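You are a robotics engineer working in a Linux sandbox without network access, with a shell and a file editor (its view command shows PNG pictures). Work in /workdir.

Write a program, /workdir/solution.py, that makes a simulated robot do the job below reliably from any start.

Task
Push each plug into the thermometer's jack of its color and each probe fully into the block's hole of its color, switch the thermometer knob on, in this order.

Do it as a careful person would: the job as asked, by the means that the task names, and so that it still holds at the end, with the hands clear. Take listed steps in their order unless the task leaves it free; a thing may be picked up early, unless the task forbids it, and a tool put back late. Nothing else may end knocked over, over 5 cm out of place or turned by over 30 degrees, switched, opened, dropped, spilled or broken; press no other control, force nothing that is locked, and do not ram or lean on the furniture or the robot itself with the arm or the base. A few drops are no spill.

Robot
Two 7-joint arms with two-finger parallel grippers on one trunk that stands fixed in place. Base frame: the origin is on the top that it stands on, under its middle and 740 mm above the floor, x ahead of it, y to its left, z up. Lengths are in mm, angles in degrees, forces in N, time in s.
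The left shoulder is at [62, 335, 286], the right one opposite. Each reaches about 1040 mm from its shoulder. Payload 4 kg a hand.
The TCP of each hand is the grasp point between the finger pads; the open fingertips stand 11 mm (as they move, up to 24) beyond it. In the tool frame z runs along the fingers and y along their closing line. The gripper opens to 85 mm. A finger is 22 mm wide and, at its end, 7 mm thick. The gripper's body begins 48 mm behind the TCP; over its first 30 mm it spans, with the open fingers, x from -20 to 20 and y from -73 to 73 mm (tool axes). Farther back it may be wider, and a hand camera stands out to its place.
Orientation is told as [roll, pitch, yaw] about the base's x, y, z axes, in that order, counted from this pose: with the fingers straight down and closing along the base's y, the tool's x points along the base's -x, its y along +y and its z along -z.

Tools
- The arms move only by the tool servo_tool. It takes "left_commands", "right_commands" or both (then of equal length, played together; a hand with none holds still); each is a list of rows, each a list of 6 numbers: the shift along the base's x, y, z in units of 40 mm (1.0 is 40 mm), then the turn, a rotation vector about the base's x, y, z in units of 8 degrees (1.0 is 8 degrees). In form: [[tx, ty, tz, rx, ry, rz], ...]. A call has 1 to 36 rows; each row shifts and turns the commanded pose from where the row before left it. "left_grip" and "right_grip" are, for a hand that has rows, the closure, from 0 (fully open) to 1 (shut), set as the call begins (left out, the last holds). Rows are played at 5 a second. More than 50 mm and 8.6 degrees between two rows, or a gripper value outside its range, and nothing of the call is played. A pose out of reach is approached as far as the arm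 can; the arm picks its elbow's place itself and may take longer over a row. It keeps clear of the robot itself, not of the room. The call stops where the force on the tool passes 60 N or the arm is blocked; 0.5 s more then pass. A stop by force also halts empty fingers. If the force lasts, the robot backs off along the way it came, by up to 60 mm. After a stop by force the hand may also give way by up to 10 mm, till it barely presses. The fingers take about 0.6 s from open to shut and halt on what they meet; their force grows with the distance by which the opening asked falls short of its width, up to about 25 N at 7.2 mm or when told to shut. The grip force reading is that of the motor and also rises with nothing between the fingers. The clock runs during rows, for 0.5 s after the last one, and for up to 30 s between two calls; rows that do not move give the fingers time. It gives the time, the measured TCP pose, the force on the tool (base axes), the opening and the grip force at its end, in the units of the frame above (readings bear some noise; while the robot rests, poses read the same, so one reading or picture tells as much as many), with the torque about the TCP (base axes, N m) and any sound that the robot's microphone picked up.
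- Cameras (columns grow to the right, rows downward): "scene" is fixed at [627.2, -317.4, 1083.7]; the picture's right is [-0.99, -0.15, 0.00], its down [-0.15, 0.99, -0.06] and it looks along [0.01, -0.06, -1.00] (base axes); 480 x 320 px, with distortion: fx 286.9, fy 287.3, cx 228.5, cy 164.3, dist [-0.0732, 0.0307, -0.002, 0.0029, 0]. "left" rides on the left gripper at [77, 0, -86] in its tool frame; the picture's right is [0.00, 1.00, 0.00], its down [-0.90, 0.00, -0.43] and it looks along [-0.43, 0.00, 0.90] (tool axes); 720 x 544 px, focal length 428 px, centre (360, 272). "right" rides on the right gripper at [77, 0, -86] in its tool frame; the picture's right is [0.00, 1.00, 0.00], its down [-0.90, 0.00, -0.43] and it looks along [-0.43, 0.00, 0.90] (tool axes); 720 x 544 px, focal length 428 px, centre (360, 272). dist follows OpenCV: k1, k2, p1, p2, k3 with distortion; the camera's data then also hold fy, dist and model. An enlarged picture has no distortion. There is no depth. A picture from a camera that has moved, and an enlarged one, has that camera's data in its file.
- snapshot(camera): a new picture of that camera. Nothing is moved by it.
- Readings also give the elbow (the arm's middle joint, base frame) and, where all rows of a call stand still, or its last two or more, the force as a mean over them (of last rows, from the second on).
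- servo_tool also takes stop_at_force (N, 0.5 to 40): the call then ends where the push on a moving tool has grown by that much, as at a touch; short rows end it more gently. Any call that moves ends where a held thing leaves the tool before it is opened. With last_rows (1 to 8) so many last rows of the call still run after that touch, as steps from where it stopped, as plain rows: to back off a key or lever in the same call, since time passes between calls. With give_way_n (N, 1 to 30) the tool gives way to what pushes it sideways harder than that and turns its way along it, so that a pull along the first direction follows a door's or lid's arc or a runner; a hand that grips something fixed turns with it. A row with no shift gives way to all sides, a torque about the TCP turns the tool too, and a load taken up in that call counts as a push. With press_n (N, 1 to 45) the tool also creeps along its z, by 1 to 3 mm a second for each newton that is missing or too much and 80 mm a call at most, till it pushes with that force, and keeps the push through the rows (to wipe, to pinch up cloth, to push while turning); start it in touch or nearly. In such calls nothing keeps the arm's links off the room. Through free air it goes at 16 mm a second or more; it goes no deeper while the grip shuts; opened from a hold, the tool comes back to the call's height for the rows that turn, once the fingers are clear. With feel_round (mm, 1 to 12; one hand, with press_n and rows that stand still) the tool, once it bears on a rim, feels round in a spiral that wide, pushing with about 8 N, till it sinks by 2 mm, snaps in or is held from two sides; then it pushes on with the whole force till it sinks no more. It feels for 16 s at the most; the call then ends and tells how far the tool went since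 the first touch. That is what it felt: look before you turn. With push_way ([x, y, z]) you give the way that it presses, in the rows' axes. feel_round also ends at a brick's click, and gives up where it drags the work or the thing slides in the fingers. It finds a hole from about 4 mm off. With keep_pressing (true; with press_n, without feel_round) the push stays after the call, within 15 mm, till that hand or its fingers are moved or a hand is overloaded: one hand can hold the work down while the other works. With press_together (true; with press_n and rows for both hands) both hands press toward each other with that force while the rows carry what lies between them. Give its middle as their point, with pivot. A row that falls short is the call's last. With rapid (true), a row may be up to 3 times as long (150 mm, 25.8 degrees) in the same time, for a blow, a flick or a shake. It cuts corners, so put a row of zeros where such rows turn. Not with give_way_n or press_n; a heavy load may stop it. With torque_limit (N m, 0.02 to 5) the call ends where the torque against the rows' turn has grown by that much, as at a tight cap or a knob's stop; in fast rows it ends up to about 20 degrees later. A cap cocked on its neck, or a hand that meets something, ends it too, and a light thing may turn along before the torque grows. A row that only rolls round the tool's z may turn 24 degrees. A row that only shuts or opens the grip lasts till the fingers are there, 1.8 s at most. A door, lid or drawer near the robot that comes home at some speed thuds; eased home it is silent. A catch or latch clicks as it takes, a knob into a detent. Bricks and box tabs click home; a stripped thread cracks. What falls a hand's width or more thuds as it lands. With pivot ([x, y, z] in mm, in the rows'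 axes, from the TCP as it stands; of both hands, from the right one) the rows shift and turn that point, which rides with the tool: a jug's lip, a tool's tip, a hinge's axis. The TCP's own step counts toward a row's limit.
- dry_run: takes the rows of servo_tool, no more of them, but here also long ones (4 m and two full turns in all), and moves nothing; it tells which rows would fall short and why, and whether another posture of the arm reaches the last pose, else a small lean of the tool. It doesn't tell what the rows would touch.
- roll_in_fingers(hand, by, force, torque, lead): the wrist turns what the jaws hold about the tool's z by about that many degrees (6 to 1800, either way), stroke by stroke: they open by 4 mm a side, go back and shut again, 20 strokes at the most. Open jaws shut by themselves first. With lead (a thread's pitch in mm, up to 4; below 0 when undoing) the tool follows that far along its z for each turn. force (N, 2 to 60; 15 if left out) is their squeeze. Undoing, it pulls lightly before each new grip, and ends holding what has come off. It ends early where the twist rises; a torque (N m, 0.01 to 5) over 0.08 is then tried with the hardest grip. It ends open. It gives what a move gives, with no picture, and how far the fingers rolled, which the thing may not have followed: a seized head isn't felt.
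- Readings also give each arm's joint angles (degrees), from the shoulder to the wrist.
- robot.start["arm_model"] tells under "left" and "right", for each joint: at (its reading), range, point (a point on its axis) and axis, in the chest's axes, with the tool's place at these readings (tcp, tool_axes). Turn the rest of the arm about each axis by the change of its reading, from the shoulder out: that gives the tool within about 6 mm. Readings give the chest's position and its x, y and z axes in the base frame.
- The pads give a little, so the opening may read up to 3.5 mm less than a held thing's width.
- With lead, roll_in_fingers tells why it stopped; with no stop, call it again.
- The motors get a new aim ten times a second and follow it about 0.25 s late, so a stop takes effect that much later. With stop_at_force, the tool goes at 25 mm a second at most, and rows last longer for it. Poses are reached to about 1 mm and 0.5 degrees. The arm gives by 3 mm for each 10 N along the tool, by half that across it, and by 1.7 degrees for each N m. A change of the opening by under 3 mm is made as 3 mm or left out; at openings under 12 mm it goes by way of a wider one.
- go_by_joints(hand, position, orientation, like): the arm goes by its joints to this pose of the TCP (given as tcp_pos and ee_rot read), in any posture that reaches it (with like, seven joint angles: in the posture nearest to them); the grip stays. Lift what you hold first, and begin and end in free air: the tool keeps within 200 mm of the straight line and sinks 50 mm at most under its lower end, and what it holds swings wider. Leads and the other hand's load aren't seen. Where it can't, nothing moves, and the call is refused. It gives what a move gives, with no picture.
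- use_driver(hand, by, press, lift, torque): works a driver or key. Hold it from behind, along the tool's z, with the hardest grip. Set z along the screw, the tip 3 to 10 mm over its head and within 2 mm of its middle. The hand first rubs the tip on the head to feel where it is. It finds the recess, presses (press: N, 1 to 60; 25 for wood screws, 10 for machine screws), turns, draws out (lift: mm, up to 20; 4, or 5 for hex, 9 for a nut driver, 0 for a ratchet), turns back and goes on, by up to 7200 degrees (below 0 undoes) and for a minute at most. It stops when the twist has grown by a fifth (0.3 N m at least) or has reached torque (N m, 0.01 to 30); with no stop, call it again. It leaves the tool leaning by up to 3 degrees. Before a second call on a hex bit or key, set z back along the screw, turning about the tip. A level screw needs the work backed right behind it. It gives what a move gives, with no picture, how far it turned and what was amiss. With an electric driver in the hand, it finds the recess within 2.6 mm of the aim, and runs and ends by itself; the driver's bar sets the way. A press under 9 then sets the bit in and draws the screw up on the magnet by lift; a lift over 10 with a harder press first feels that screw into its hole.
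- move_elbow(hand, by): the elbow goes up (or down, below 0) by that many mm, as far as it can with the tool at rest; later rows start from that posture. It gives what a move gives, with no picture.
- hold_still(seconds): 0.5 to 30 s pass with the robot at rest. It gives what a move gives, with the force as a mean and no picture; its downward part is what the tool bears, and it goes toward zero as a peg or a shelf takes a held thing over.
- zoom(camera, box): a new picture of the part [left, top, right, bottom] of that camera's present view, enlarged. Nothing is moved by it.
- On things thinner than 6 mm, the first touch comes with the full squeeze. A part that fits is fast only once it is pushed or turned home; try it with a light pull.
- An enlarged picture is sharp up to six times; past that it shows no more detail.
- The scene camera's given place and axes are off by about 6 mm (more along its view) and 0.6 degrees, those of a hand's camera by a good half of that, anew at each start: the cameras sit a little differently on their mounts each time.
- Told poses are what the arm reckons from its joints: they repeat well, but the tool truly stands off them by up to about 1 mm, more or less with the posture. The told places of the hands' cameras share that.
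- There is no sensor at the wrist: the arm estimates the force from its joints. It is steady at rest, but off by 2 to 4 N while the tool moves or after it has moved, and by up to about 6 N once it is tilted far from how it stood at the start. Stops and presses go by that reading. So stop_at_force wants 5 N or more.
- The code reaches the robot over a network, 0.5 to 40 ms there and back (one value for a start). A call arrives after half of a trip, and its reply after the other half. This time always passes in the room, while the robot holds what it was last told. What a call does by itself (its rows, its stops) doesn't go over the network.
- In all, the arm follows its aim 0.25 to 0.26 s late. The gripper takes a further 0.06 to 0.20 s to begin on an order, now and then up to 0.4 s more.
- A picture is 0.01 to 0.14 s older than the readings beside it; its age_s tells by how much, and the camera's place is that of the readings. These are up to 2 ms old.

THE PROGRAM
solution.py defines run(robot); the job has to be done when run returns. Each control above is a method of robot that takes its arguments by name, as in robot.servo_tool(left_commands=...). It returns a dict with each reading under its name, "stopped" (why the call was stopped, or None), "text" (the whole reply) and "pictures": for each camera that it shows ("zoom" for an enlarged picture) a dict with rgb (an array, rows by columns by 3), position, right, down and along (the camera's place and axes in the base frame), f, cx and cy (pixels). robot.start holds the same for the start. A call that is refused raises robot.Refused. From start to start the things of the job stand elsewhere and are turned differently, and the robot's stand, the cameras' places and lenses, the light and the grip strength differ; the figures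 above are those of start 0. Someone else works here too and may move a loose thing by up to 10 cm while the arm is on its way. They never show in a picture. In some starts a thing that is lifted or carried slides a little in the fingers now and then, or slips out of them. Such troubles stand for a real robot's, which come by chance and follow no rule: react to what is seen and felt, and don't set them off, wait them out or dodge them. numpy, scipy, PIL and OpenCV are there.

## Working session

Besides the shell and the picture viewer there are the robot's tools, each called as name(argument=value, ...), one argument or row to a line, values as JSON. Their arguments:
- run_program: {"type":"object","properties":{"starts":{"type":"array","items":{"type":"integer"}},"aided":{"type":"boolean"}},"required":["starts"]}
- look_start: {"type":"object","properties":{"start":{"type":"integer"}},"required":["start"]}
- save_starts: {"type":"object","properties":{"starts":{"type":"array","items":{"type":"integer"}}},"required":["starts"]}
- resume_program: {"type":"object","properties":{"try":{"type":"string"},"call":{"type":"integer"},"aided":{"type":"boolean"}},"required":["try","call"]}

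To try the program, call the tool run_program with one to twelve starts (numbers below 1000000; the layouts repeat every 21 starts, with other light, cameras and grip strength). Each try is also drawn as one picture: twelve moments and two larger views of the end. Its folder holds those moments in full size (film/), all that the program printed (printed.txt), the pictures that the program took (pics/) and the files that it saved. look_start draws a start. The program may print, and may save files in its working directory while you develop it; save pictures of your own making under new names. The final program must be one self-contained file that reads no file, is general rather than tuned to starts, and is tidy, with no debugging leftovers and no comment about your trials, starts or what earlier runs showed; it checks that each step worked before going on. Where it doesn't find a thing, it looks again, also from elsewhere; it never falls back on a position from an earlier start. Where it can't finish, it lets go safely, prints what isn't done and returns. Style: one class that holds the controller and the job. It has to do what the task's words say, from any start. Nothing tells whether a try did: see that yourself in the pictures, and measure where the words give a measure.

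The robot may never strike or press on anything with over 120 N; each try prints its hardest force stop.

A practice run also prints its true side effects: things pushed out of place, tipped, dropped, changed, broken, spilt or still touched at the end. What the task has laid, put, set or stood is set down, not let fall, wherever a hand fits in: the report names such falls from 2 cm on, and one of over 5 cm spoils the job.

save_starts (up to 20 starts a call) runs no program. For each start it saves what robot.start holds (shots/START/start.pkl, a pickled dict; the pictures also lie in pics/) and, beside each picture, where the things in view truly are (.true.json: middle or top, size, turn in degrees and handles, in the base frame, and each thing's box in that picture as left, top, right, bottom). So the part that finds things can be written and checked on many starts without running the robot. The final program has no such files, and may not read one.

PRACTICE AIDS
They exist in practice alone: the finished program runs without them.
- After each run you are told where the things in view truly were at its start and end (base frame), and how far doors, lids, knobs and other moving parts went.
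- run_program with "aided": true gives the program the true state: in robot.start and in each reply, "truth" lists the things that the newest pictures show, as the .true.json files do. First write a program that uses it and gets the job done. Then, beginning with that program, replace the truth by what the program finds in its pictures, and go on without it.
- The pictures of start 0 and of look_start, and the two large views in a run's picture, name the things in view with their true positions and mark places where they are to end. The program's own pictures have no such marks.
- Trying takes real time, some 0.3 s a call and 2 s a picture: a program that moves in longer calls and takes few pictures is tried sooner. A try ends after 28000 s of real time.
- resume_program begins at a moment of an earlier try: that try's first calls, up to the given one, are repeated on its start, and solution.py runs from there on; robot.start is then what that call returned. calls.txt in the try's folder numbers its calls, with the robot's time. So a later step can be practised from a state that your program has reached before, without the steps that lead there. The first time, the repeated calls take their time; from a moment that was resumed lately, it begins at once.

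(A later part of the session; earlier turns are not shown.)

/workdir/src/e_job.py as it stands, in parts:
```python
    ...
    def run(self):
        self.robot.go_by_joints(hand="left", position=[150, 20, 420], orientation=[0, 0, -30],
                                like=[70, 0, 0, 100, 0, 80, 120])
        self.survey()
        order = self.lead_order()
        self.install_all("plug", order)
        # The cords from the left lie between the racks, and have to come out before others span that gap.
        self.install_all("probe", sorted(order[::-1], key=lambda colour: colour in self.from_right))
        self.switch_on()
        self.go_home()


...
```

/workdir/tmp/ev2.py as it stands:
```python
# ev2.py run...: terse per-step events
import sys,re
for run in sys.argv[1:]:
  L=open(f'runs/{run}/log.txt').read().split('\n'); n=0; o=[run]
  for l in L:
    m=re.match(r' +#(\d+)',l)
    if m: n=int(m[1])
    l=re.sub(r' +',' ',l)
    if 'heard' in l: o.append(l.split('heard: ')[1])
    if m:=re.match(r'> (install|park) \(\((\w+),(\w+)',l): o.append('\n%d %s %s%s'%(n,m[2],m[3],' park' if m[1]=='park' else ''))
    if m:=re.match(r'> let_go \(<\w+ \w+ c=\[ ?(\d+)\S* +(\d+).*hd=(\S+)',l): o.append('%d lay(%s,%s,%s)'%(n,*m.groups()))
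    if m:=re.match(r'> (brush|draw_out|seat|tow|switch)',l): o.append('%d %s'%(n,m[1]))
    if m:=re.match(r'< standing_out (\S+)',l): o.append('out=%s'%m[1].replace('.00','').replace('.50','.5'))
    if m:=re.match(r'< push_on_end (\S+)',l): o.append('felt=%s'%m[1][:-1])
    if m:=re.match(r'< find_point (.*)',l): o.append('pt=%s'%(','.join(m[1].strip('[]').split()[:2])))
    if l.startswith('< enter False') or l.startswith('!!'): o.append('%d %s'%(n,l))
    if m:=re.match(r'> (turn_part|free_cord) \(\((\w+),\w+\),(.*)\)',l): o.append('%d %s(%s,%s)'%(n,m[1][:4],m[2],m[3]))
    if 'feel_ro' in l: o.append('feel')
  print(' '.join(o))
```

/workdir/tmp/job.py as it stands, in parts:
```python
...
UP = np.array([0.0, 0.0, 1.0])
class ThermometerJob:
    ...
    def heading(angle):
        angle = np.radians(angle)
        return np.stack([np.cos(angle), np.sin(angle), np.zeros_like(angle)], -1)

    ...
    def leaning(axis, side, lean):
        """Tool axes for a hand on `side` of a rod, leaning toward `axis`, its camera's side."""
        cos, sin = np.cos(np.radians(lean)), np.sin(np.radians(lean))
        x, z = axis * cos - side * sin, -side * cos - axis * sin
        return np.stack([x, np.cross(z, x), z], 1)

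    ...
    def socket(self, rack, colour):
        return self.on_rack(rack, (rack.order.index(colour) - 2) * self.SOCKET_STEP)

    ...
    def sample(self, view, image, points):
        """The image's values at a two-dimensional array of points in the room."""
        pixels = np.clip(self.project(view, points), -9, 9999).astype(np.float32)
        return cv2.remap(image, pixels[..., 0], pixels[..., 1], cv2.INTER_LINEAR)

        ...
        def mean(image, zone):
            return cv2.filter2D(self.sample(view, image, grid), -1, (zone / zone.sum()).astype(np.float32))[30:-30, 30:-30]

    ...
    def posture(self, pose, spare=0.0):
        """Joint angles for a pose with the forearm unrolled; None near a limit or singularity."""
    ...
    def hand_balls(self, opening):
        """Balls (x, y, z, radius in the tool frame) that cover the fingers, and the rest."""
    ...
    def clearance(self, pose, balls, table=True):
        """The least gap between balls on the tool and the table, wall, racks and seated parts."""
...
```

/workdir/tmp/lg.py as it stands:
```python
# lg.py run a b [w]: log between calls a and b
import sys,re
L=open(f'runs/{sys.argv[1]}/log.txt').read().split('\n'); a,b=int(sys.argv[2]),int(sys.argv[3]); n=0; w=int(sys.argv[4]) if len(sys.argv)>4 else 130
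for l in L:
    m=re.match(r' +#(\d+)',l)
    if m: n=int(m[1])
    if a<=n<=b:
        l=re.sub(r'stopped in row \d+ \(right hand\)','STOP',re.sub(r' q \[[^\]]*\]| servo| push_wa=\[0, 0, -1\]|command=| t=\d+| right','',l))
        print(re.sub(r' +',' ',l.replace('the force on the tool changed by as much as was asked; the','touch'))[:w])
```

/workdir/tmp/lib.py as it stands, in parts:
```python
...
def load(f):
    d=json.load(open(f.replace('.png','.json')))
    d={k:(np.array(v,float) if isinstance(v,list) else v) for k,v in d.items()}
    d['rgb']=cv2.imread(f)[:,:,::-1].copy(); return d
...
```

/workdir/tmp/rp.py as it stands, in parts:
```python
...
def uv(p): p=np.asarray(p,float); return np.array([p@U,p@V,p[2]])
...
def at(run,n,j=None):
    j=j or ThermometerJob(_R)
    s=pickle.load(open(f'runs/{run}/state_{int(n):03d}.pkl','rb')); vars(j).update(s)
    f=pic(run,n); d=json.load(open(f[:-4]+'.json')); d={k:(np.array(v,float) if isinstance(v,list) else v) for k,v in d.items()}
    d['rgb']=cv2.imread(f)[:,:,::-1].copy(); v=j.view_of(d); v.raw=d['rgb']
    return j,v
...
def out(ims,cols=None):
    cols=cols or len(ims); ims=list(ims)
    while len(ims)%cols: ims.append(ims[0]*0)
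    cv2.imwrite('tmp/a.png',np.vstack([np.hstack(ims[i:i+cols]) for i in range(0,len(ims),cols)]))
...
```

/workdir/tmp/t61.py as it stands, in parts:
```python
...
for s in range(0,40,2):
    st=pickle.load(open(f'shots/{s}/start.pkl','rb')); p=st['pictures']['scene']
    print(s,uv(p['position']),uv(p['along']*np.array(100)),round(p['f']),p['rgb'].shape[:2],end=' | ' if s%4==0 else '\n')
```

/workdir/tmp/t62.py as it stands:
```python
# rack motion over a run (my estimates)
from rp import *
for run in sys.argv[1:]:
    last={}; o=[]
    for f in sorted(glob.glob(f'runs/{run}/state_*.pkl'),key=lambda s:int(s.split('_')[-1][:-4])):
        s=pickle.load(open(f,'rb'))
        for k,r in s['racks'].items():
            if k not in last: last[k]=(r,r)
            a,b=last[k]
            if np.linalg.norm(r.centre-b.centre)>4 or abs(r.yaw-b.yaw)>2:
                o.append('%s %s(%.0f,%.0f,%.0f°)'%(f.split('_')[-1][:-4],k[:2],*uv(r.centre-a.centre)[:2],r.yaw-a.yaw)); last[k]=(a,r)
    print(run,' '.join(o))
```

```bash
cd /workdir && export PYTHONPATH=$PYTHONPATH:tmp && cat > tmp/t70.py <<'E'
from rp import *
for run,n in (('032_start0',433),('032_start4',428),('032_start9',413)):
    k=max(k for k in (int(f.split('_')[-1][:-4]) for f in glob.glob(f'runs/{run}/state_*.pkl')) if k<=n)
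    j,v=at(run,k); j.opening=30
    rack=j.racks['probe']; print(run,uv(rack.centre),rack.yaw+45)
    balls=np.vstack(j.hand_balls(30))
    for colour in ('red','green','purple'):
        end=j.socket(rack,colour)+(39.2+4)*UP
        row=[]
        for a in range(-180,180,20):
            ax=j.leaning(j.heading(rack.yaw+90+a),UP,0)
            q=j.posture((end,ax)); q2=j.posture((end+60*UP,ax))
            row.append('%d:%s/%s/%.0f'%(a,'-' if q is None else '%.0f'%q[6],'-' if q2 is None else 'ok',j.clearance((end+60*UP,ax),balls)))
        print(colour,' '.join(row))
    print('now',j.posture((j.tcp,j.axes)))
E
python3 tmp/t70.py
```

```text
032_start0 [727.4 302.6  80. ] -6.447644059266935
red -180:-150/ok/57 -160:-130/ok/56 -140:-110/ok/59 -120:-90/ok/56 -100:-70/ok/48 -80:-50/ok/46 -60:-30/ok/41 -40:-10/ok/30 -20:10/ok/21 0:30/ok/15 20:50/ok/16 40:70/ok/26 60:90/ok/33 80:110/ok/47 100:130/ok/46 120:150/ok/50 140:-/-/60 160:-/-/57
green -180:-144/ok/32 -160:-124/ok/32 -140:-104/ok/32 -120:-84/ok/32 -100:-64/ok/32 -80:-44/ok/32 -60:-24/ok/32 -40:-4/ok/32 -20:16/ok/31 0:36/ok/25 20:56/ok/25 40:76/ok/32 60:96/ok/32 80:116/ok/32 100:136/ok/32 120:156/ok/32 140:-/-/32 160:-/-/32
purple -180:-/-/32 -160:-/-/32 -140:-/-/32 -120:-/-/32 -100:-/-/32 -80:-/-/32 -60:-/-/32 -40:-/-/32 -20:-/-/32 0:-/-/32 20:-/-/32 40:-/-/32 60:-/-/32 80:-/-/32 100:-/-/32 120:-/-/32 140:-/-/32 160:-/-/32
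now [-16.3  46.1 -16.6  57.    0.   68.   50.9]
032_start4 [685.8 313.3  80. ] 0.8069270578887355
red -180:-146/ok/59 -160:-126/ok/58 -140:-106/ok/62 -120:-86/ok/53 -100:-66/ok/47 -80:-46/ok/48 -60:-26/ok/38 -40:-6/ok/28 -20:14/ok/19 0:34/ok/17 20:54/ok/19 40:74/ok/29 60:94/ok/39 80:114/ok/47 100:134/ok/48 120:154/ok/54 140:-/-/62 160:-/-/58
green -180:-140/ok/32 -160:-120/ok/32 -140:-100/ok/32 -120:-80/ok/32 -100:-60/ok/32 -80:-40/ok/32 -60:-20/ok/32 -40:-0/ok/27 -20:20/ok/18 0:40/ok/15 20:60/ok/18 40:80/ok/28 60:100/ok/32 80:120/ok/32 100:140/ok/32 120:160/ok/32 140:-/-/32 160:-/-/32
purple -180:-135/-/32 -160:-115/-/32 -140:-95/-/32 -120:-75/-/32 -100:-55/-/32 -80:-35/-/32 -60:-15/-/32 -40:5/-/26 -20:25/-/17 0:45/-/14 20:65/-/17 40:85/-/26 60:105/-/32 80:125/-/32 100:145/-/32 120:-/-/32 140:-/-/32 160:-155/-/32
now [-13.9  42.7 -17.   63.7   0.   64.1  47.3]
032_start9 [701.8 298.2  80. ] -2.4251236756157013
red -180:-148/ok/65 -160:-128/ok/64 -140:-108/ok/67 -120:-88/ok/61 -100:-68/ok/54 -80:-48/ok/54 -60:-28/ok/46 -40:-8/ok/36 -20:12/ok/27 0:32/ok/23 20:52/ok/25 40:72/ok/34 60:92/ok/43 80:112/ok/54 100:132/ok/54 120:152/ok/59 140:-/-/67 160:-/-/64
green -180:-141/ok/32 -160:-121/ok/32 -140:-101/ok/32 -120:-81/ok/32 -100:-61/ok/32 -80:-41/ok/32 -60:-21/ok/32 -40:-1/ok/32 -20:19/ok/31 0:39/ok/27 20:59/ok/28 40:79/ok/32 60:99/ok/32 80:119/ok/32 100:139/ok/32 120:159/ok/32 140:-/-/32 160:-/-/32
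purple -180:-136/-/32 -160:-116/-/32 -140:-96/-/32 -120:-76/-/32 -100:-56/-/32 -80:-36/-/32 -60:-16/-/32 -40:4/-/32 -20:24/-/32 0:44/-/30 20:64/-/32 40:84/-/32 60:104/-/32 80:124/-/32 100:144/-/32 120:-/-/32 140:-/-/32 160:-156/-/32
now [-16.4  43.  -17.5  63.1   0.   64.9  49.8]
```

```bash
cd /workdir && export PYTHONPATH=$PYTHONPATH:tmp && python3 tmp/ev2.py 032_start2 | cut -c1-420 | head -14; python3 tmp/t62.py 032_start2 032_start6 032_start9 032_start3; cat tmp/ov.py
```

```text
032_start2 
15 purple plug 30 lay(702,60,135) 44 seat feel snap out=1.5 felt=-1.3 
74 green plug 77 turn(purple,-80) 102 seat snap out=-1.5 felt=-1.6 
133 yellow plug 150 lay(761,70,30) 163 seat snap out=0.5 felt=-0.9 
192 yellow probe park 210 lay(814,61,163) 
213 red plug 265 !! inspect it is not to be seen 
265 red plug 317 !! inspect it is not to be seen 
317 blue plug 320 turn(yellow,-80) 347 lay(699,60,-0) 363 seat snap out=-0.5 felt=-0.9 
392 blue probe park 
397 red plug 405 tow 416 lay(640,61,15) 425 tow 436 lay(700,60,150) 445 tow 463 lay(640,61,150) 472 tow 484 lay(700,60,150) 487 !! install it does not come to lie well 
487 red plug 497 tow 510 lay(640,61,150) 519 tow 531 lay(700,60,150) 540 tow 558 lay(640,61,150) 567 tow 579 lay(700,60,150) 582 !! install it does not come to lie well 
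582 red plug 585 turn(green,-80) 601 tow 613 lay(637,71,150) 620 tow 631 lay(697,70,150) 638 tow 655 lay(638,71,150) 662 tow 673 lay(697,70,150) 676 !! install it does not come to lie well 
676 red plug 684 tow 695 lay(637,71,150) 702 tow 713 lay(697,70,150) 720 tow 738 lay(638,71,150) 745 tow 756 lay(697,70,150) 759 !! install it does not come to lie well
032_start2 007 pl(5,2,1°) 013 pl(6,6,1°) 013 pr(5,6,-0°) 227 pl(2,4,2°) 235 pl(4,8,2°) 239 pl(2,4,2°) 247 pl(4,8,2°) 251 pl(2,4,2°) 259 pl(3,8,2°) 279 pl(2,4,2°) 287 pl(4,8,2°) 291 pl(3,4,2°) 299 pl(4,8,2°) 303 pl(2,4,2°) 311 pl(3,8,2°) 601 pl(1,13,-2°)
032_start6 007 pl(-4,2,0°) 013 pl(-8,-0,0°) 013 pr(-8,-1,0°) 197 pl(-75,-11,-18°) 199 pr(-9,-8,-4°) 644 pr(-4,-10,-5°) 789 pl(-74,-6,-21°)
032_start9 189 pl(23,6,-9°)
032_start3 019 pr(4,2,1°) 021 pl(4,1,0°) 196 pl(17,-8,-1°) 599 pr(-26,-38,21°) 777 pr(-23,-34,20°)
# ov.py scale cols pattern run...: rectified first picture after each log line matching pattern ('END' = last picture)
from rp import *
box=[a for a in sys.argv if a.startswith('box=')]; sys.argv=[a for a in sys.argv if a not in box]
u0,u1,w0,w1,z=map(int,box[0][4:].split(',')) if box else (-330,300,-200,170,0)
scale,cols,pat=float(sys.argv[1]),int(sys.argv[2]),sys.argv[3]; ims=[]
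for run in sys.argv[4:]:
  L=open(f'runs/{run}/log.txt').read().split('\n')
  k=max(i for i,l in enumerate(L) if 'snapshot' in l); L.insert(k,'END')
  for i,l in enumerate(L):
    if re.match(pat,l):
        n=next(int(re.match(r' +#(\d+)',k)[1]) for k in L[i:] if 'snapshot' in k)
        j,v=at(run,n); c=j.racks['plug'].centre+z*UP
        u,w=np.meshgrid(np.arange(u0,u1,1/scale),np.arange(w1,w0,-1/scale))
        g=c+u[...,None]*U+w[...,None]*V
        im=cv2.convertScaleAbs(j.sample(v,v.raw,g)[:,:,::-1].copy(),alpha=1.35); cv2.putText(im,f'{run[9:]}:{n} '+re.sub(r'\W+',' ',l),(3,12),0,0.45,(0,255,255),1); ims.append(im)
out(ims,cols)
```

```bash
cd /workdir && export PYTHONPATH=$PYTHONPATH:tmp && python3 tmp/lg.py 032_start2 1 230 150 | grep -E 'snapshot|^>|^loose' | awk '{printf "%s | ", $0} END {print ""}' | cut -c1-3500
```

```text
> survey () |  #3 snapshot |  #5 snapshot |  #7 snapshot |  #9 snapshot |  #11 snapshot | > sweep (((red,plug),(yellow,plug),(green,plug),(blue,plug),(purple,plug))) |  #13 snapshot |  #15 snapshot | loose (<red plug c=[978.3 204.8 6. ] hd=108 sl=0 m=0.07>,<red probe c=[939.1 189.4 7. ] hd=104 sl=-0 m=0.08>,<yellow plug c=[895.9 152.5 6. ] hd=93 sl | > install ((purple,plug)) | > clear_socket ((purple,plug)) | > sweep (((purple,plug))) |  #18 snapshot | loose (<red plug c=[976.4 201.6 6. ] hd=110 sl=0 m=0.09>,<red probe c=[937.1 186. 7. ] hd=105 sl=0 m=0.09>,<yellow plug c=[893.9 149.6 6. ] hd=94 sl=- | > inspect ((purple,plug)) |  #20 snapshot | > hover (<purple plug c=[559.2 114.5 6. ] hd=71 sl=0 m=0.06>,<view 20>,<grip 0 0 -6 r0 cost 10>) |  #23 snapshot | > pick (<purple plug c=[559.1 114.8 6. ] hd=72 sl=-0 m=0.07>,<grip 0 0 -6 r0 cost -1>) | > lay_down () | > let_go (<purple plug c=[702.8 60.9 6. ] hd=135 sl=0>) | > inspect ((purple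,plug)) |  #35 snapshot | > hover (<purple plug c=[702.6 56.3 6. ] hd=133 sl=-0 m=0.06>,<view 35>,<grip 33 0 6 r0 cost 0>) |  #38 snapshot | > pick (<purple plug c=[702.6 56. 6. ] hd=133 sl=0 m=0.25>,<grip 33 0 6 r0 cost -1>) | > seat () |  #46 snapshot |  #48 snapshot | > push_on_end ((purple,plug),10) |  #66 snapshot | > install ((green,plug)) | > clear_socket ((green,plug)) |  #77 snapshot | > turn_part ((purple,plug),-80) |  #88 snapshot | > sweep (((green,plug))) |  #91 snapshot | loose (<red plug c=[976.7 201.4 6. ] hd=110 sl=0 m=0.09>,<red probe c=[937.4 186. 7. ] hd=105 sl=0 m=0.08>,<yellow plug c=[894.2 149.7 6. ] hd=94 sl=- | > inspect ((green,plug)) |  #93 snapshot | > hover (<green plug c=[468.8 216.7 6. ] hd=104 sl=0 m=0.06>,<view 93>,<grip 28 0 6 r0 cost 6>) |  #96 snapshot | > pick (<green plug c=[468.5 216.8 6. ] hd=104 sl=0 m=0.09>,<grip 28 0 6 r0 cost -1>) | > seat () |  #104 snapshot |  #106 snapshot | > push_on_end ((green,plug),10) |  #125 snapshot | > install ((yellow,plug)) | > clear_socket ((yellow,plug)) |  #136 snapshot | > sweep (((yellow,plug))) |  #139 snapshot | loose (<red plug c=[976.6 201.5 6. ] hd=109 sl=0 m=0.10>,<red probe c=[937.4 186.1 7. ] hd=105 sl=0 m=0.09>,<yellow plug c=[894.1 149.6 6. ] hd=94 sl= | > inspect ((yellow,plug)) |  #141 snapshot | > hover (<yellow plug c=[896.1 151. 6. ] hd=93 sl=0 m=0.07>,<view 141>,<grip 0 0 0 r0 cost 0>) |  #144 snapshot | > pick (<yellow plug c=[896. 151.1 6. ] hd=93 sl=-0 m=0.09>,<grip 0 0 0 r0 cost -1>) | > lay_down () | > let_go (<yellow plug c=[761. 70.5 6. ] hd=30 sl=0>) | > inspect ((yellow,plug)) |  #155 snapshot | > hover (<yellow plug c=[759.9 70.6 6. ] hd=38 sl=0 m=0.06>,<view 155>,<grip 28 0 6 r0 cost 4>) |  #158 snapshot | > pick (<yellow plug c=[760. 71. 6.] hd=38 sl=-0 m=0.10>,<grip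 28 0 6 r0 cost -1>) | > seat () |  #165 snapshot |  #167 snapshot | > push_on_end ((yellow,plug),10) |  #184 snapshot | > park ((yellow,probe)) | > sweep (((yellow,probe)),2) |  #195 snapshot |  #197 snapshot | loose (<red plug c=[977.8 204.6 6. ] hd=124 sl=0 m=0.07>,<red probe c=[923.7 177.9 7. ] hd=147 sl=-0 m=0.06>,<green probe c=[438.5 188.2 7. ] hd=10 sl | > inspect ((yellow,probe)) |  #199 snapshot | > hover (<yellow probe c=[830.4 140.1 7. ] hd=101 sl=0 m=0.11>,<view 199>,<grip 0 0 -35 r0 cost 14>) |  #202 snapshot | > pick (<yellow probe c=[830.6 139.7 7. ] hd=101 sl=0 m=0.14>,<grip 0 0 -35 r0 cost -1>) | > lay_down () | > let_go (<yellow probe c=[814.5 61.5 7. ] hd=163 sl=0>) | > install ((red,plug)) | > clear_socket ((red,plug
```

```bash
cd /workdir && export PYTHONPATH=$PYTHONPATH:tmp && cat > tmp/on.py <<'E'
# on.py scale cols run:n,n,n ... [box=]: rectified pictures by number
from rp import *
box=[a for a in sys.argv if a.startswith('box=')]; sys.argv=[a for a in sys.argv if a not in box]
u0,u1,w0,w1,z=map(int,box[0][4:].split(',')) if box else (-330,400,-200,230,0)
scale,cols=float(sys.argv[1]),int(sys.argv[2]); ims=[]
for a in sys.argv[3:]:
  run,ns=a.split(':'); have=sorted(int(f.split('_')[-1][:-4]) for f in glob.glob(f'runs/{run}/state_*.pkl'))
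  for n in ns.split(','):
        n=min(have,key=lambda k:abs(k-int(n)))
        j,v=at(run,n); c=j.racks['plug'].centre+z*UP
        u,w=np.meshgrid(np.arange(u0,u1,1/scale),np.arange(w1,w0,-1/scale))
        g=c+u[...,None]*U+w[...,None]*V
        im=cv2.convertScaleAbs(j.sample(v,v.raw,g)[:,:,::-1].copy(),alpha=1.35); cv2.putText(im,f'{run[9:]}:{n}',(3,12),0,0.45,(0,255,255),1); ims.append(im)
out(ims,cols)
E
python3 tmp/on.py 1 2 032_start2:15,141,197,219,221,403 box=-300,450,-200,230,-34
```

```text
(no output)
```

View /workdir/tmp/a.png

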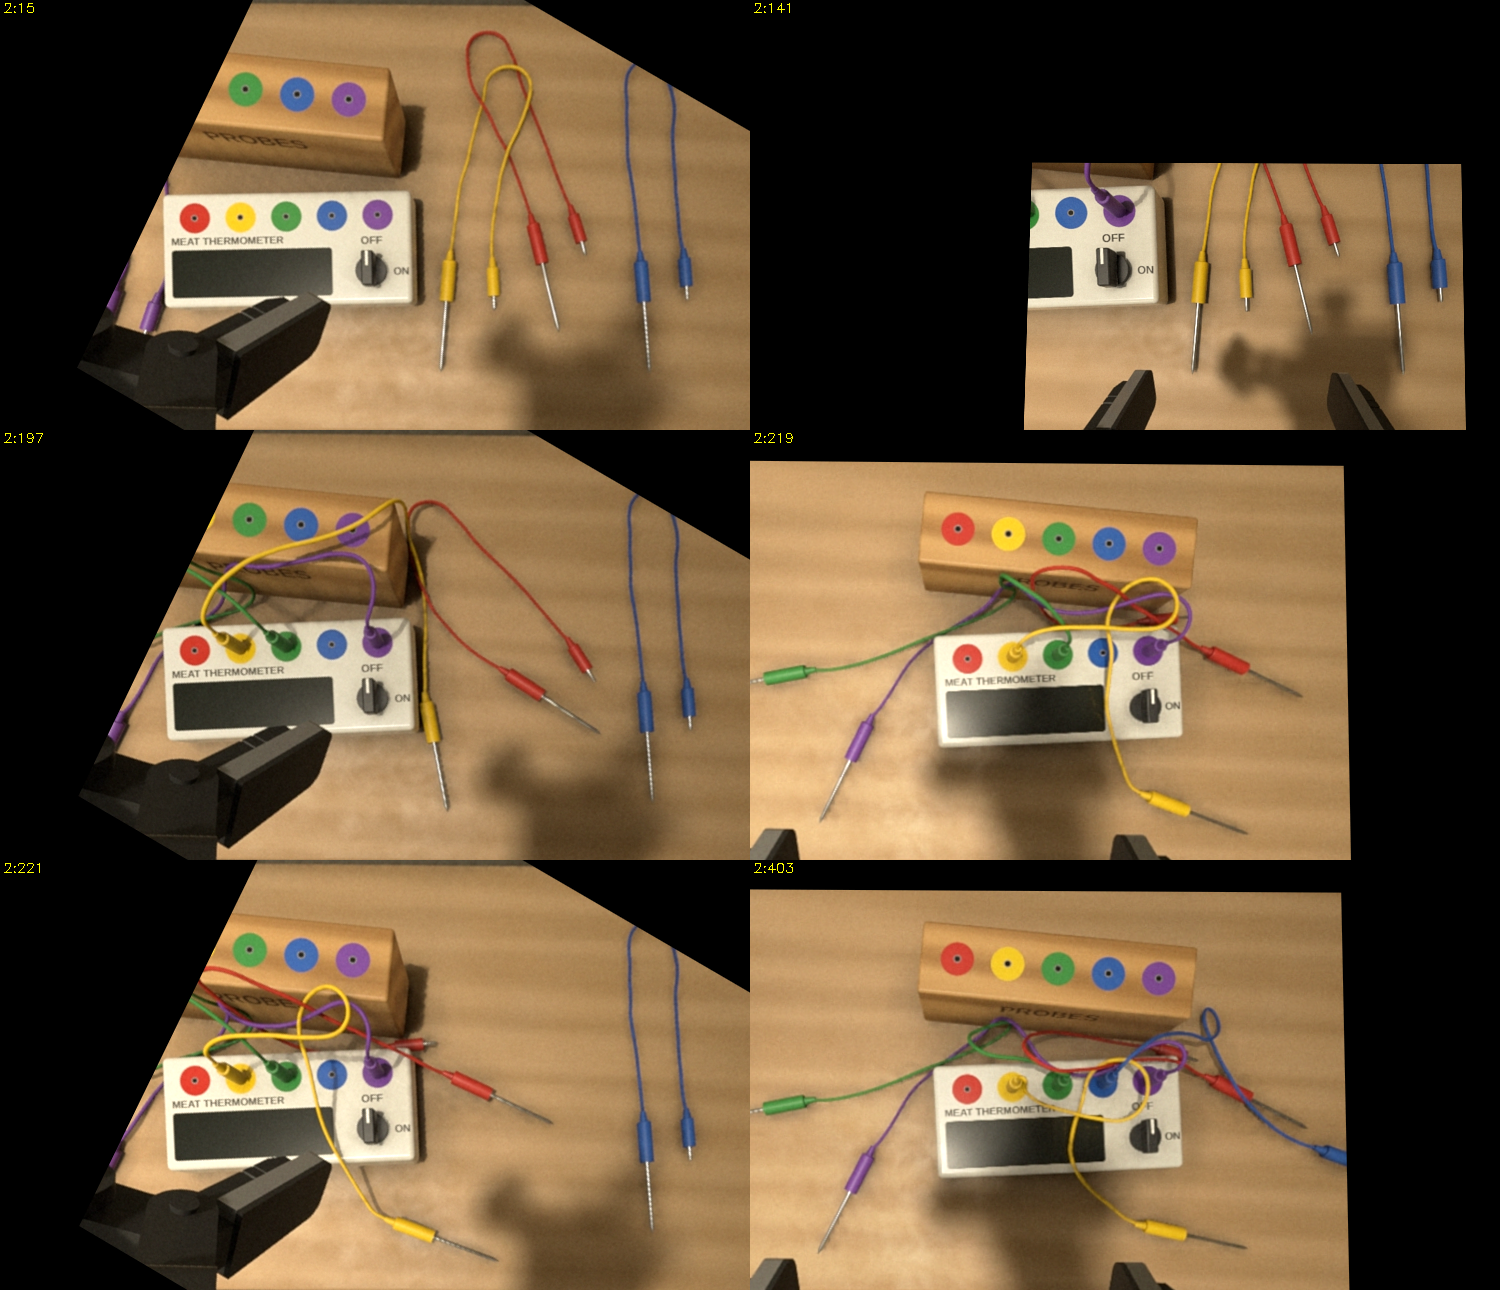

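```bash
cd /workdir && export PYTHONPATH=$PYTHONPATH:tmp && cat > tmp/t71.py <<'E'
from rp import *
ims=[]
for s in range(21):
    st=pickle.load(open(f'shots/{s}/start.pkl','rb')); p=st['pictures']['scene']
    rgb=np.asarray(p['rgb'])[:,:,::-1]
    ax=np.stack([p['right'],p['down'],p['along']],1)
    u,w=np.meshgrid(np.arange(330,1230,1.8),np.arange(430,0,-1.8))
    g=u[...,None]*U+w[...,None]*V; l=(g-np.array(p['position']))@ax
    px=(p['f']*l[...,:2]/l[...,2:]+[p['cx'],p['cy']]).astype(np.float32)
    im=cv2.remap(rgb,px[...,0],px[...,1],cv2.INTER_CUBIC); im=cv2.convertScaleAbs(im,alpha=150/im.mean()); cv2.putText(im,str(s),(3,15),0,0.6,(0,255,255),2); ims.append(im)
out(ims,3)
E
python3 tmp/t71.py
```

```text
(no output)
```

View /workdir/tmp/a.png

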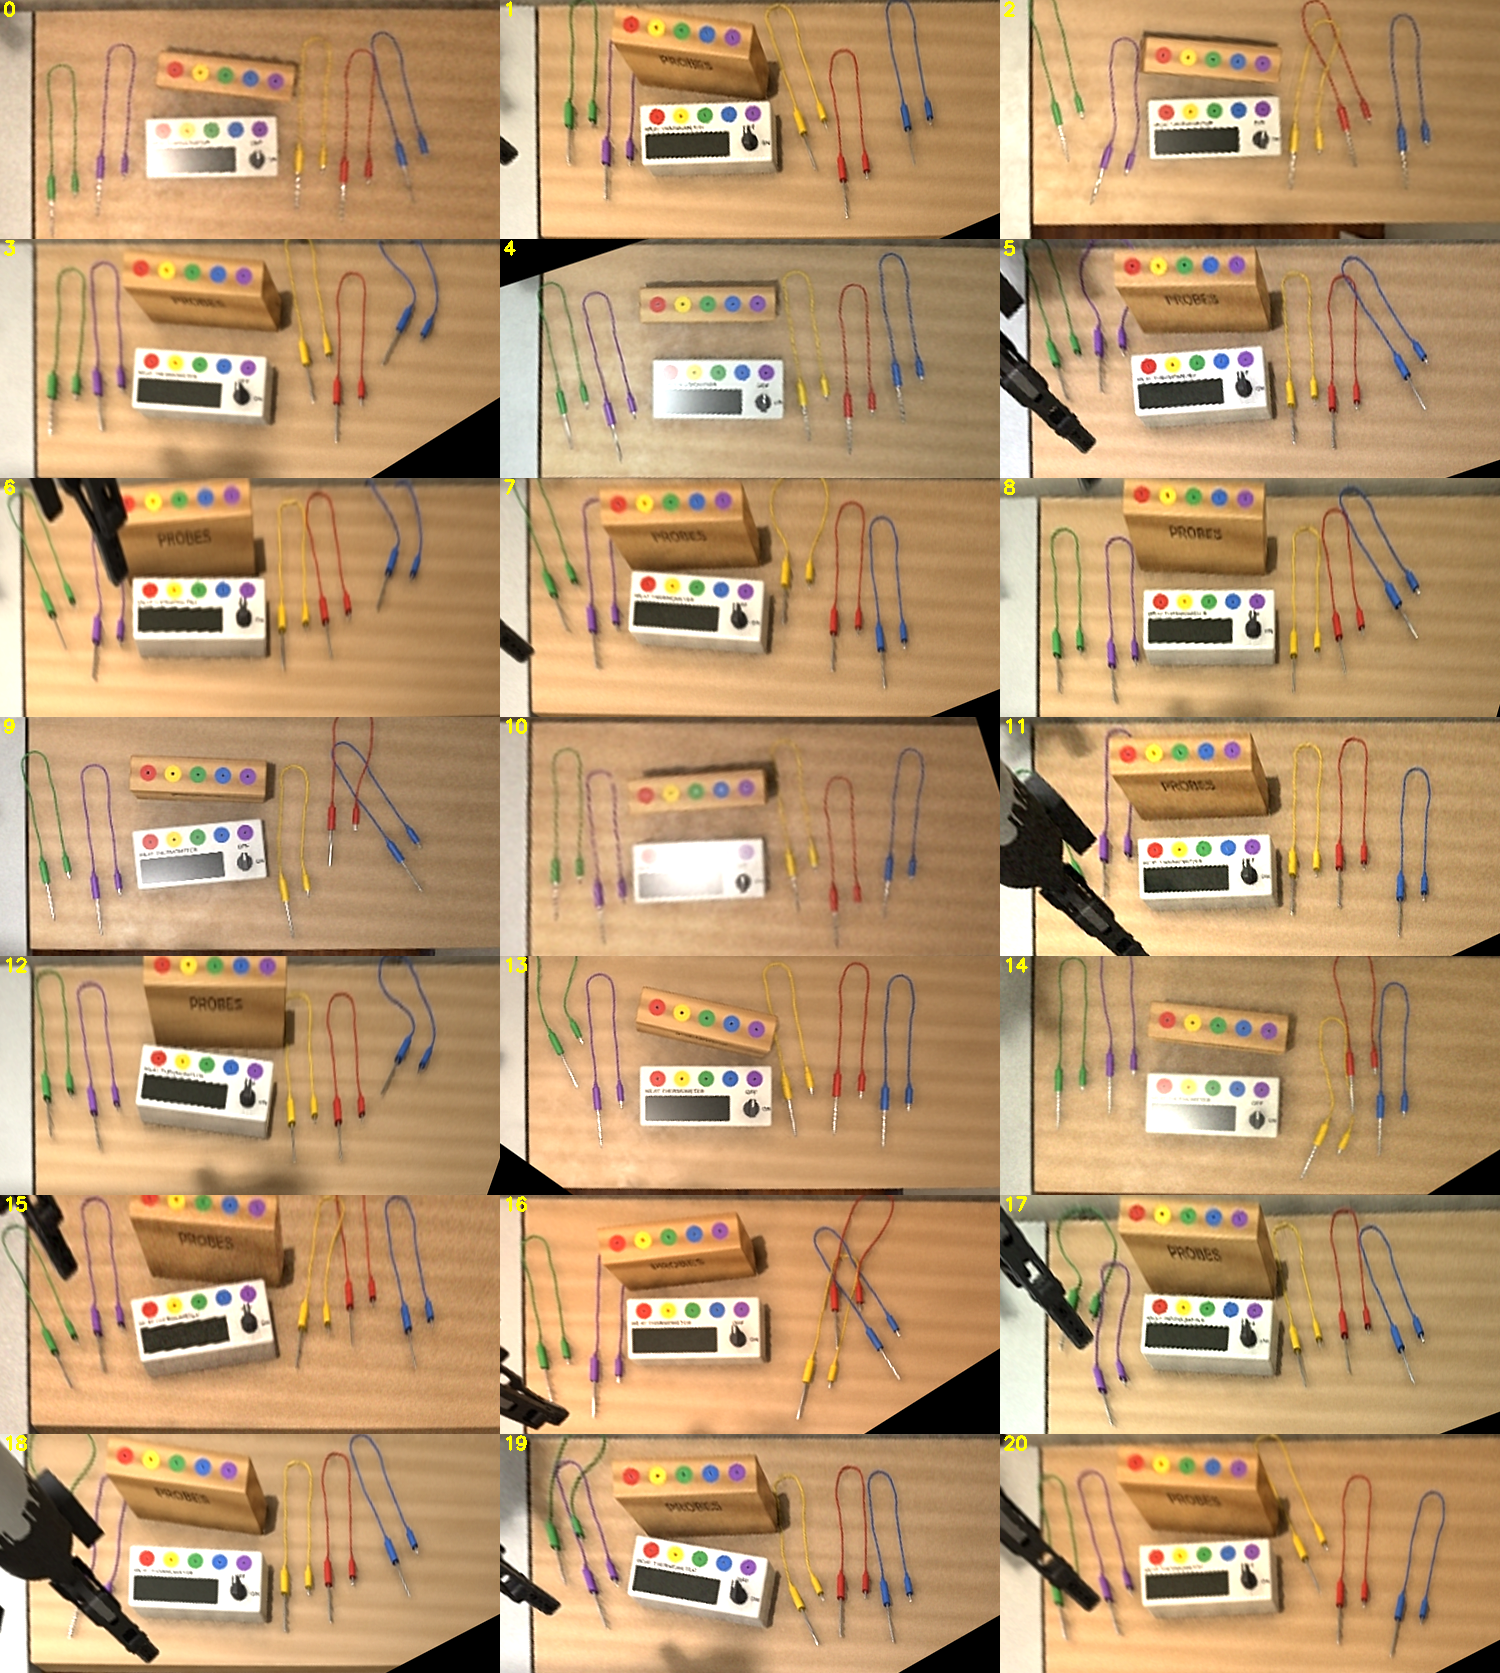

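```bash
cd /workdir && export PYTHONPATH=$PYTHONPATH:tmp && python3 tmp/ev2.py 032_start7 032_start8 | sed -E 's/[0-9]+ turn\(purple,80\) [0-9]+ !! turn_part the hand does not get where it is sent/NOHAND/g' | cut -c1-260; python3 tmp/ov.py 0.68 3 '> sweep|END' 032_start8 box=-300,430,-200,200,-34
```

```text
032_start7 
15 purple plug 28 seat snap out=0.5 felt=-0.8 
58 green plug 74 seat snap out=0.5 felt=-1.2 
100 yellow plug 117 lay(768,49,45) 132 seat snap out=2 felt=-0.9 
162 yellow probe park 179 lay(833,40,161) 
182 red plug 199 lay(687,60,-0) 212 seat snap out=-1.5 felt=-0.5 
241 red probe park 258 lay(681,62,162) 
261 blue plug 281 lay(569,70,-15) 294 seat snap out=-1 felt=-1.3 
323 green probe 339 seat pt=-0.4,-1. snap out=-1 felt=0.3 
371 purple probe 389 lay(521,84,-3) 402 seat 412 brush pt=-0.2,-0.8 snap out=-1 felt=0.3 
444 blue probe NOHAND 
460 blue probe NOHAND 
474 red probe 490 seat pt=-0.4,-0.5 snap out=0 felt=0.6 
520 yellow probe 546 seat pt=-0.6,-0.9 snap out=26.5 felt=0.7 
582 blue probe 634 !! inspect it is not to be seen 
634 blue probe 686 !! inspect it is not to be seen 
686 blue probe 738 !! inspect it is not to be seen 
738 blue probe 790 !! inspect it is not to be seen
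032_start8 
21 purple plug 36 lay(724,52,135) 49 seat snap out=-0.5 felt=-1.2 
79 green plug 95 seat snap out=-0.5 felt=-1.2 
123 yellow plug 140 lay(764,52,30) 153 seat snap out=0 felt=-1.1 
185 yellow probe park 202 lay(700,48,155) 
205 red plug 222 lay(783,62,-15) 239 seat 249 brush feel snap out=-1 felt=-0.9 
280 red probe park 
285 blue plug 295 tow 306 lay(784,52,150) 326 seat feel snap out=-0.5 felt=-1.1 
354 green probe 368 seat pt=-0.1,-0.8 snap out=0.5 felt=0.5 
400 purple probe 417 seat pt=-0.3,-0.8 snap out=0.5 felt=0.5 
453 blue probe NOHAND 
467 blue probe NOHAND 
481 red probe 489 tow 489 !! tow there is no way to grip it 
489 red probe 497 tow 497 !! tow there is no way to grip it 
497 yellow probe 513 seat pt=-0.2,-0.8 out=3 out=2.5 snap felt=0.2 
551 blue probe NOHAND 
565 blue probe NOHAND 
579 red probe 587 tow 587 !! tow there is no way to grip it 
587 red probe 595 tow 595 !! tow there is no way to grip it 
595 blue probe NOHAND 
609 blue probe NOHAND 
623 red probe 631 tow 631 !! tow there is no way to grip it 
631 red probe 639 tow 639 !! tow there is no way to grip it
```

View /workdir/tmp/a.png

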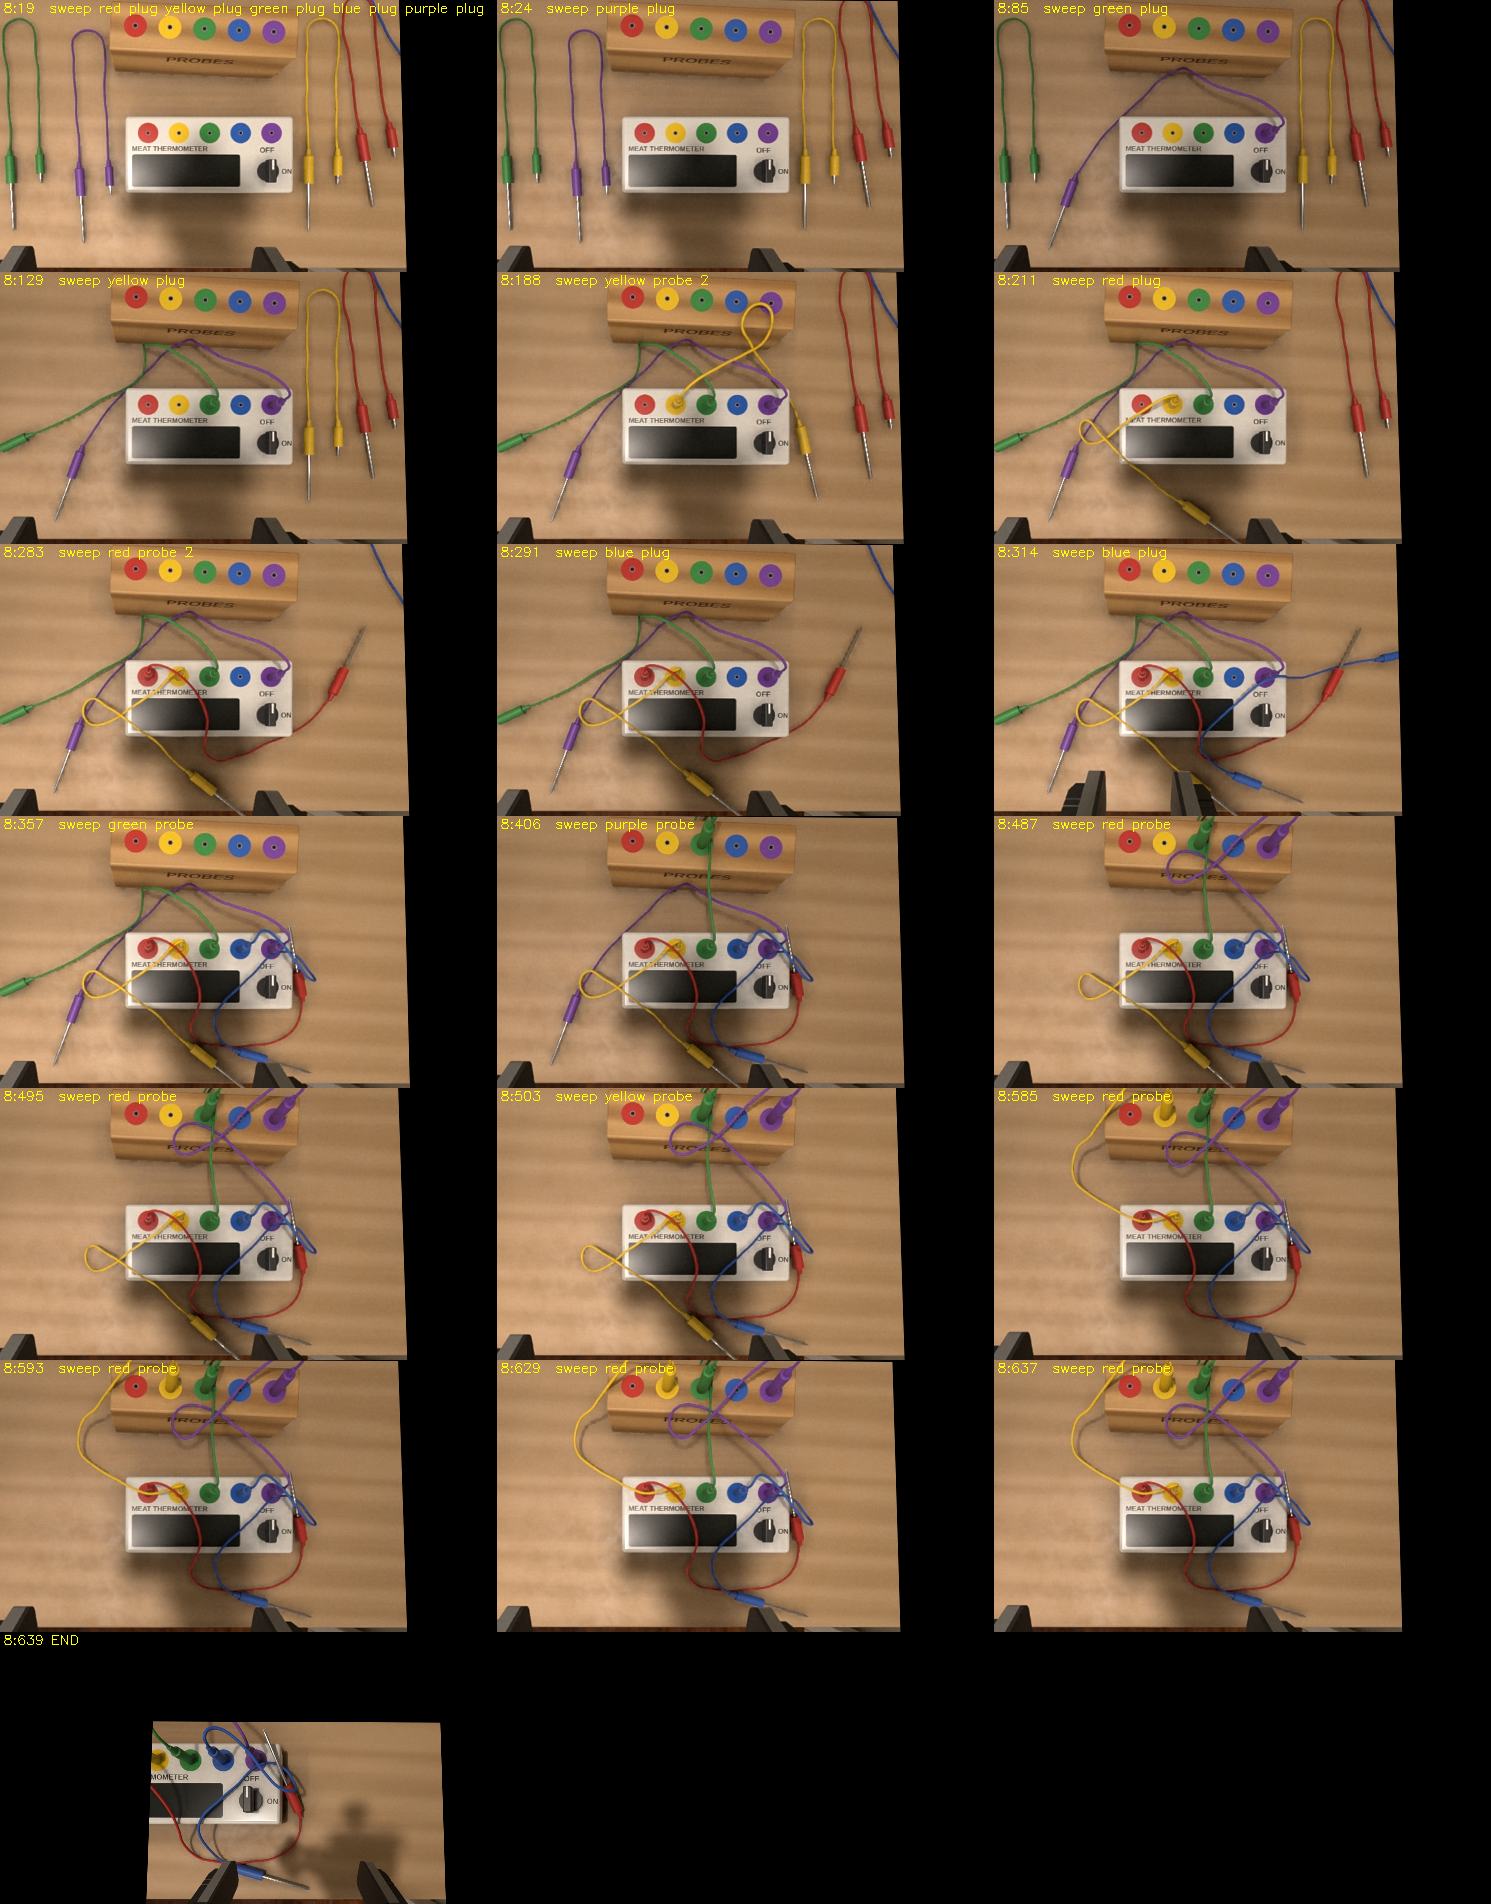

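```bash
cd /workdir && export PYTHONPATH=$PYTHONPATH:tmp && grep -c slipped runs/0[23]*/log.txt | grep -v ':0'; python3 tmp/lg.py 032_start6 160 200 140 | grep -v -E '^loose|truth'; python3 tmp/on.py 0.68 3 032_start6:165,187,197 032_start9:160,180,189 032_start3:165,187,196 032_start7:185,244,264,326,374,480 box=-300,430,-200,200,-34
```

```text
 #160 1 [662.3 173.6 69. ] F [ 1.5 -0.5 -1.7] w 24.3 
 #161 3 [650.7 136. 91.7] F [ 2.4 -1.6 -1. ] w 24.3 
> push_on_end ((yellow,plug),10)
 #162 8 [681.4 134.5 99.5] F [ 2.6 -0.8 -1.9] w 24.3 
 #163 snapshot
< standing_out 1.50
 #164 1 grip=0.89 [679.5 144.5 84.2] F [ 2.1 -0.5 -1.1] w 9.1 
 #165 3 [672.6 179.5 84.6] F [ 2.8 -0.9 -1.1] w 9.1 
 #166 6 stop_at=6 [673.2 180. 76.6] F [ 2.7 -0.3 0.1] w 9.1 STOP: touch 
 #167 12 press_n=10 [673. 180.3 76. ] F [ 2.2 -1.9 9.1] w 9.1 
 #168 6 press_n=4 [672.9 180.2 76.3] F [ 2.2 -1. 4.9] w 9.1 
 #169 1 [673. 180.1 77. ] F [ 3. -1.2 -1.3] w 9.1 
 #170 3 grip=0.71 [672.8 180.1 77.1] F [ 3.1 -1.1 -1.1] w 25.1 
 #171 3 [680.5 135.9 95.5] F [ 3. -0.2 -1.5] w 25.1 
< push_on_end -1.20
> park ((yellow,probe))
 #172 3 grip=0.0 [680.5 136. 95.4] F [ 3. -0.2 -1.4] w 85.1 
> sweep (((yellow,probe)),2)
 #173 13 [622.1 93.3 345.9] F [ 0.6 -0.2 -0.3] w 85.1 
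 #174 snapshot
 #175 11 [875.4 67. 301.2] F [ 1.3 0.4 -0.3] w 85.1 
 #176 snapshot
> inspect ((yellow,probe))
 #177 9 [841.6 106.5 145.7] F [ 1.2 -0.1 -0.2] w 85.1 
 #178 snapshot
< inspect (<yellow probe c=[841.8 176.5 7. ] hd=91 sl=0 m=0.09>,<view 178>)
< choose_grip <grip 0 50 -62 r0 cost 55>
> hover (<yellow probe c=[841.8 176.5 7. ] hd=91 sl=0 m=0.09>,<view 178>,<grip 0 50 -62 r0 cost 55>)
 #179 3 grip=0.47 [841.7 106.6 146. ] F [ 1. -0.2 -0.3] w 45.2 
 #180 14 [842.3 114.6 79.3] F [-0. -0.6 -0.8] w 45.2 
 #181 snapshot
< hover <yellow probe c=[841.8 176.4 7. ] hd=92 sl=0 m=0.26>
> pick (<yellow probe c=[841.8 176.4 7. ] hd=92 sl=0 m=0.26>,<grip 0 50 -62 r0 cost -1>)
 #182 3 grip=0.52 [842.2 114.6 79. ] F [ 0.5 -0.1 -0.7] w 41.0 
 #183 3 [844.4 114.6 40.9] F [0.4 0.8 0.5] w 41.0 
 #184 7 stop_at=6 [844.1 114.8 22.5] F [-1.1 -0. 0.9] w 41.0 
 #185 4 grip=1.0 [845.6 114.3 24.5] F [ 2.2 -0.5 2.7] w 4.2 
 #186 4 [843.4 115.3 66.8] F [ 0.4 -0.1 -0.7] w 4.2 
> lay_down ()
 #187 18 [718.4 132.7 355.4] F [-0. 0.4 -0.1] w 4.2 
 #188 21 [889.3 43.1 54.8] F [ 0.3 -0.3 -0.2] w 4.2 
> let_go (<yellow probe c=[829.5 60.5 7. ] hd=164 sl=0>)
 #189 12 stop_at=6 [889. 43.3 24.3] F [0.8 0.6 1.5] w 3.4 STOP: touch
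 #190 3 grip=0.79 [889. 43.3 24.4] F [0.9 0.9 0.9] w 17.9 
 #191 4 [889.3 43.3 99.4] F [ 0.3 0.4 -0.6] w 17.9 
> install ((red,plug))
> clear_socket ((red,plug))
 #192 3 grip=0.0 [889.5 43.2 99.4] F [ 0.3 0.3 -0.7] w 85.1 
 #193 16 [627.5 146.2 170.5] F [ 1.2 0.4 -0.8] w 85.1 
 #194 snapshot
< cord_near None
 #195 3 grip=0.0 [627.7 146.2 170.5] F [ 1.3 0.3 -0.8] w 85.1 
> sweep (((red,plug)))
 #196 9 [555. 93.1 345.6] F [ 1. -0.1 -0.2] w 85.1 
 #197 snapshot
 #198 11 [807.9 68.2 301.9] F [ 1.3 0.1 -0.1] w 85.1 
 #199 snapshot
> inspect ((red,plug))
 #200 10 [944. 139.9 144.6] F [ 1.3 -0.2 0.3] w 85.1 
```

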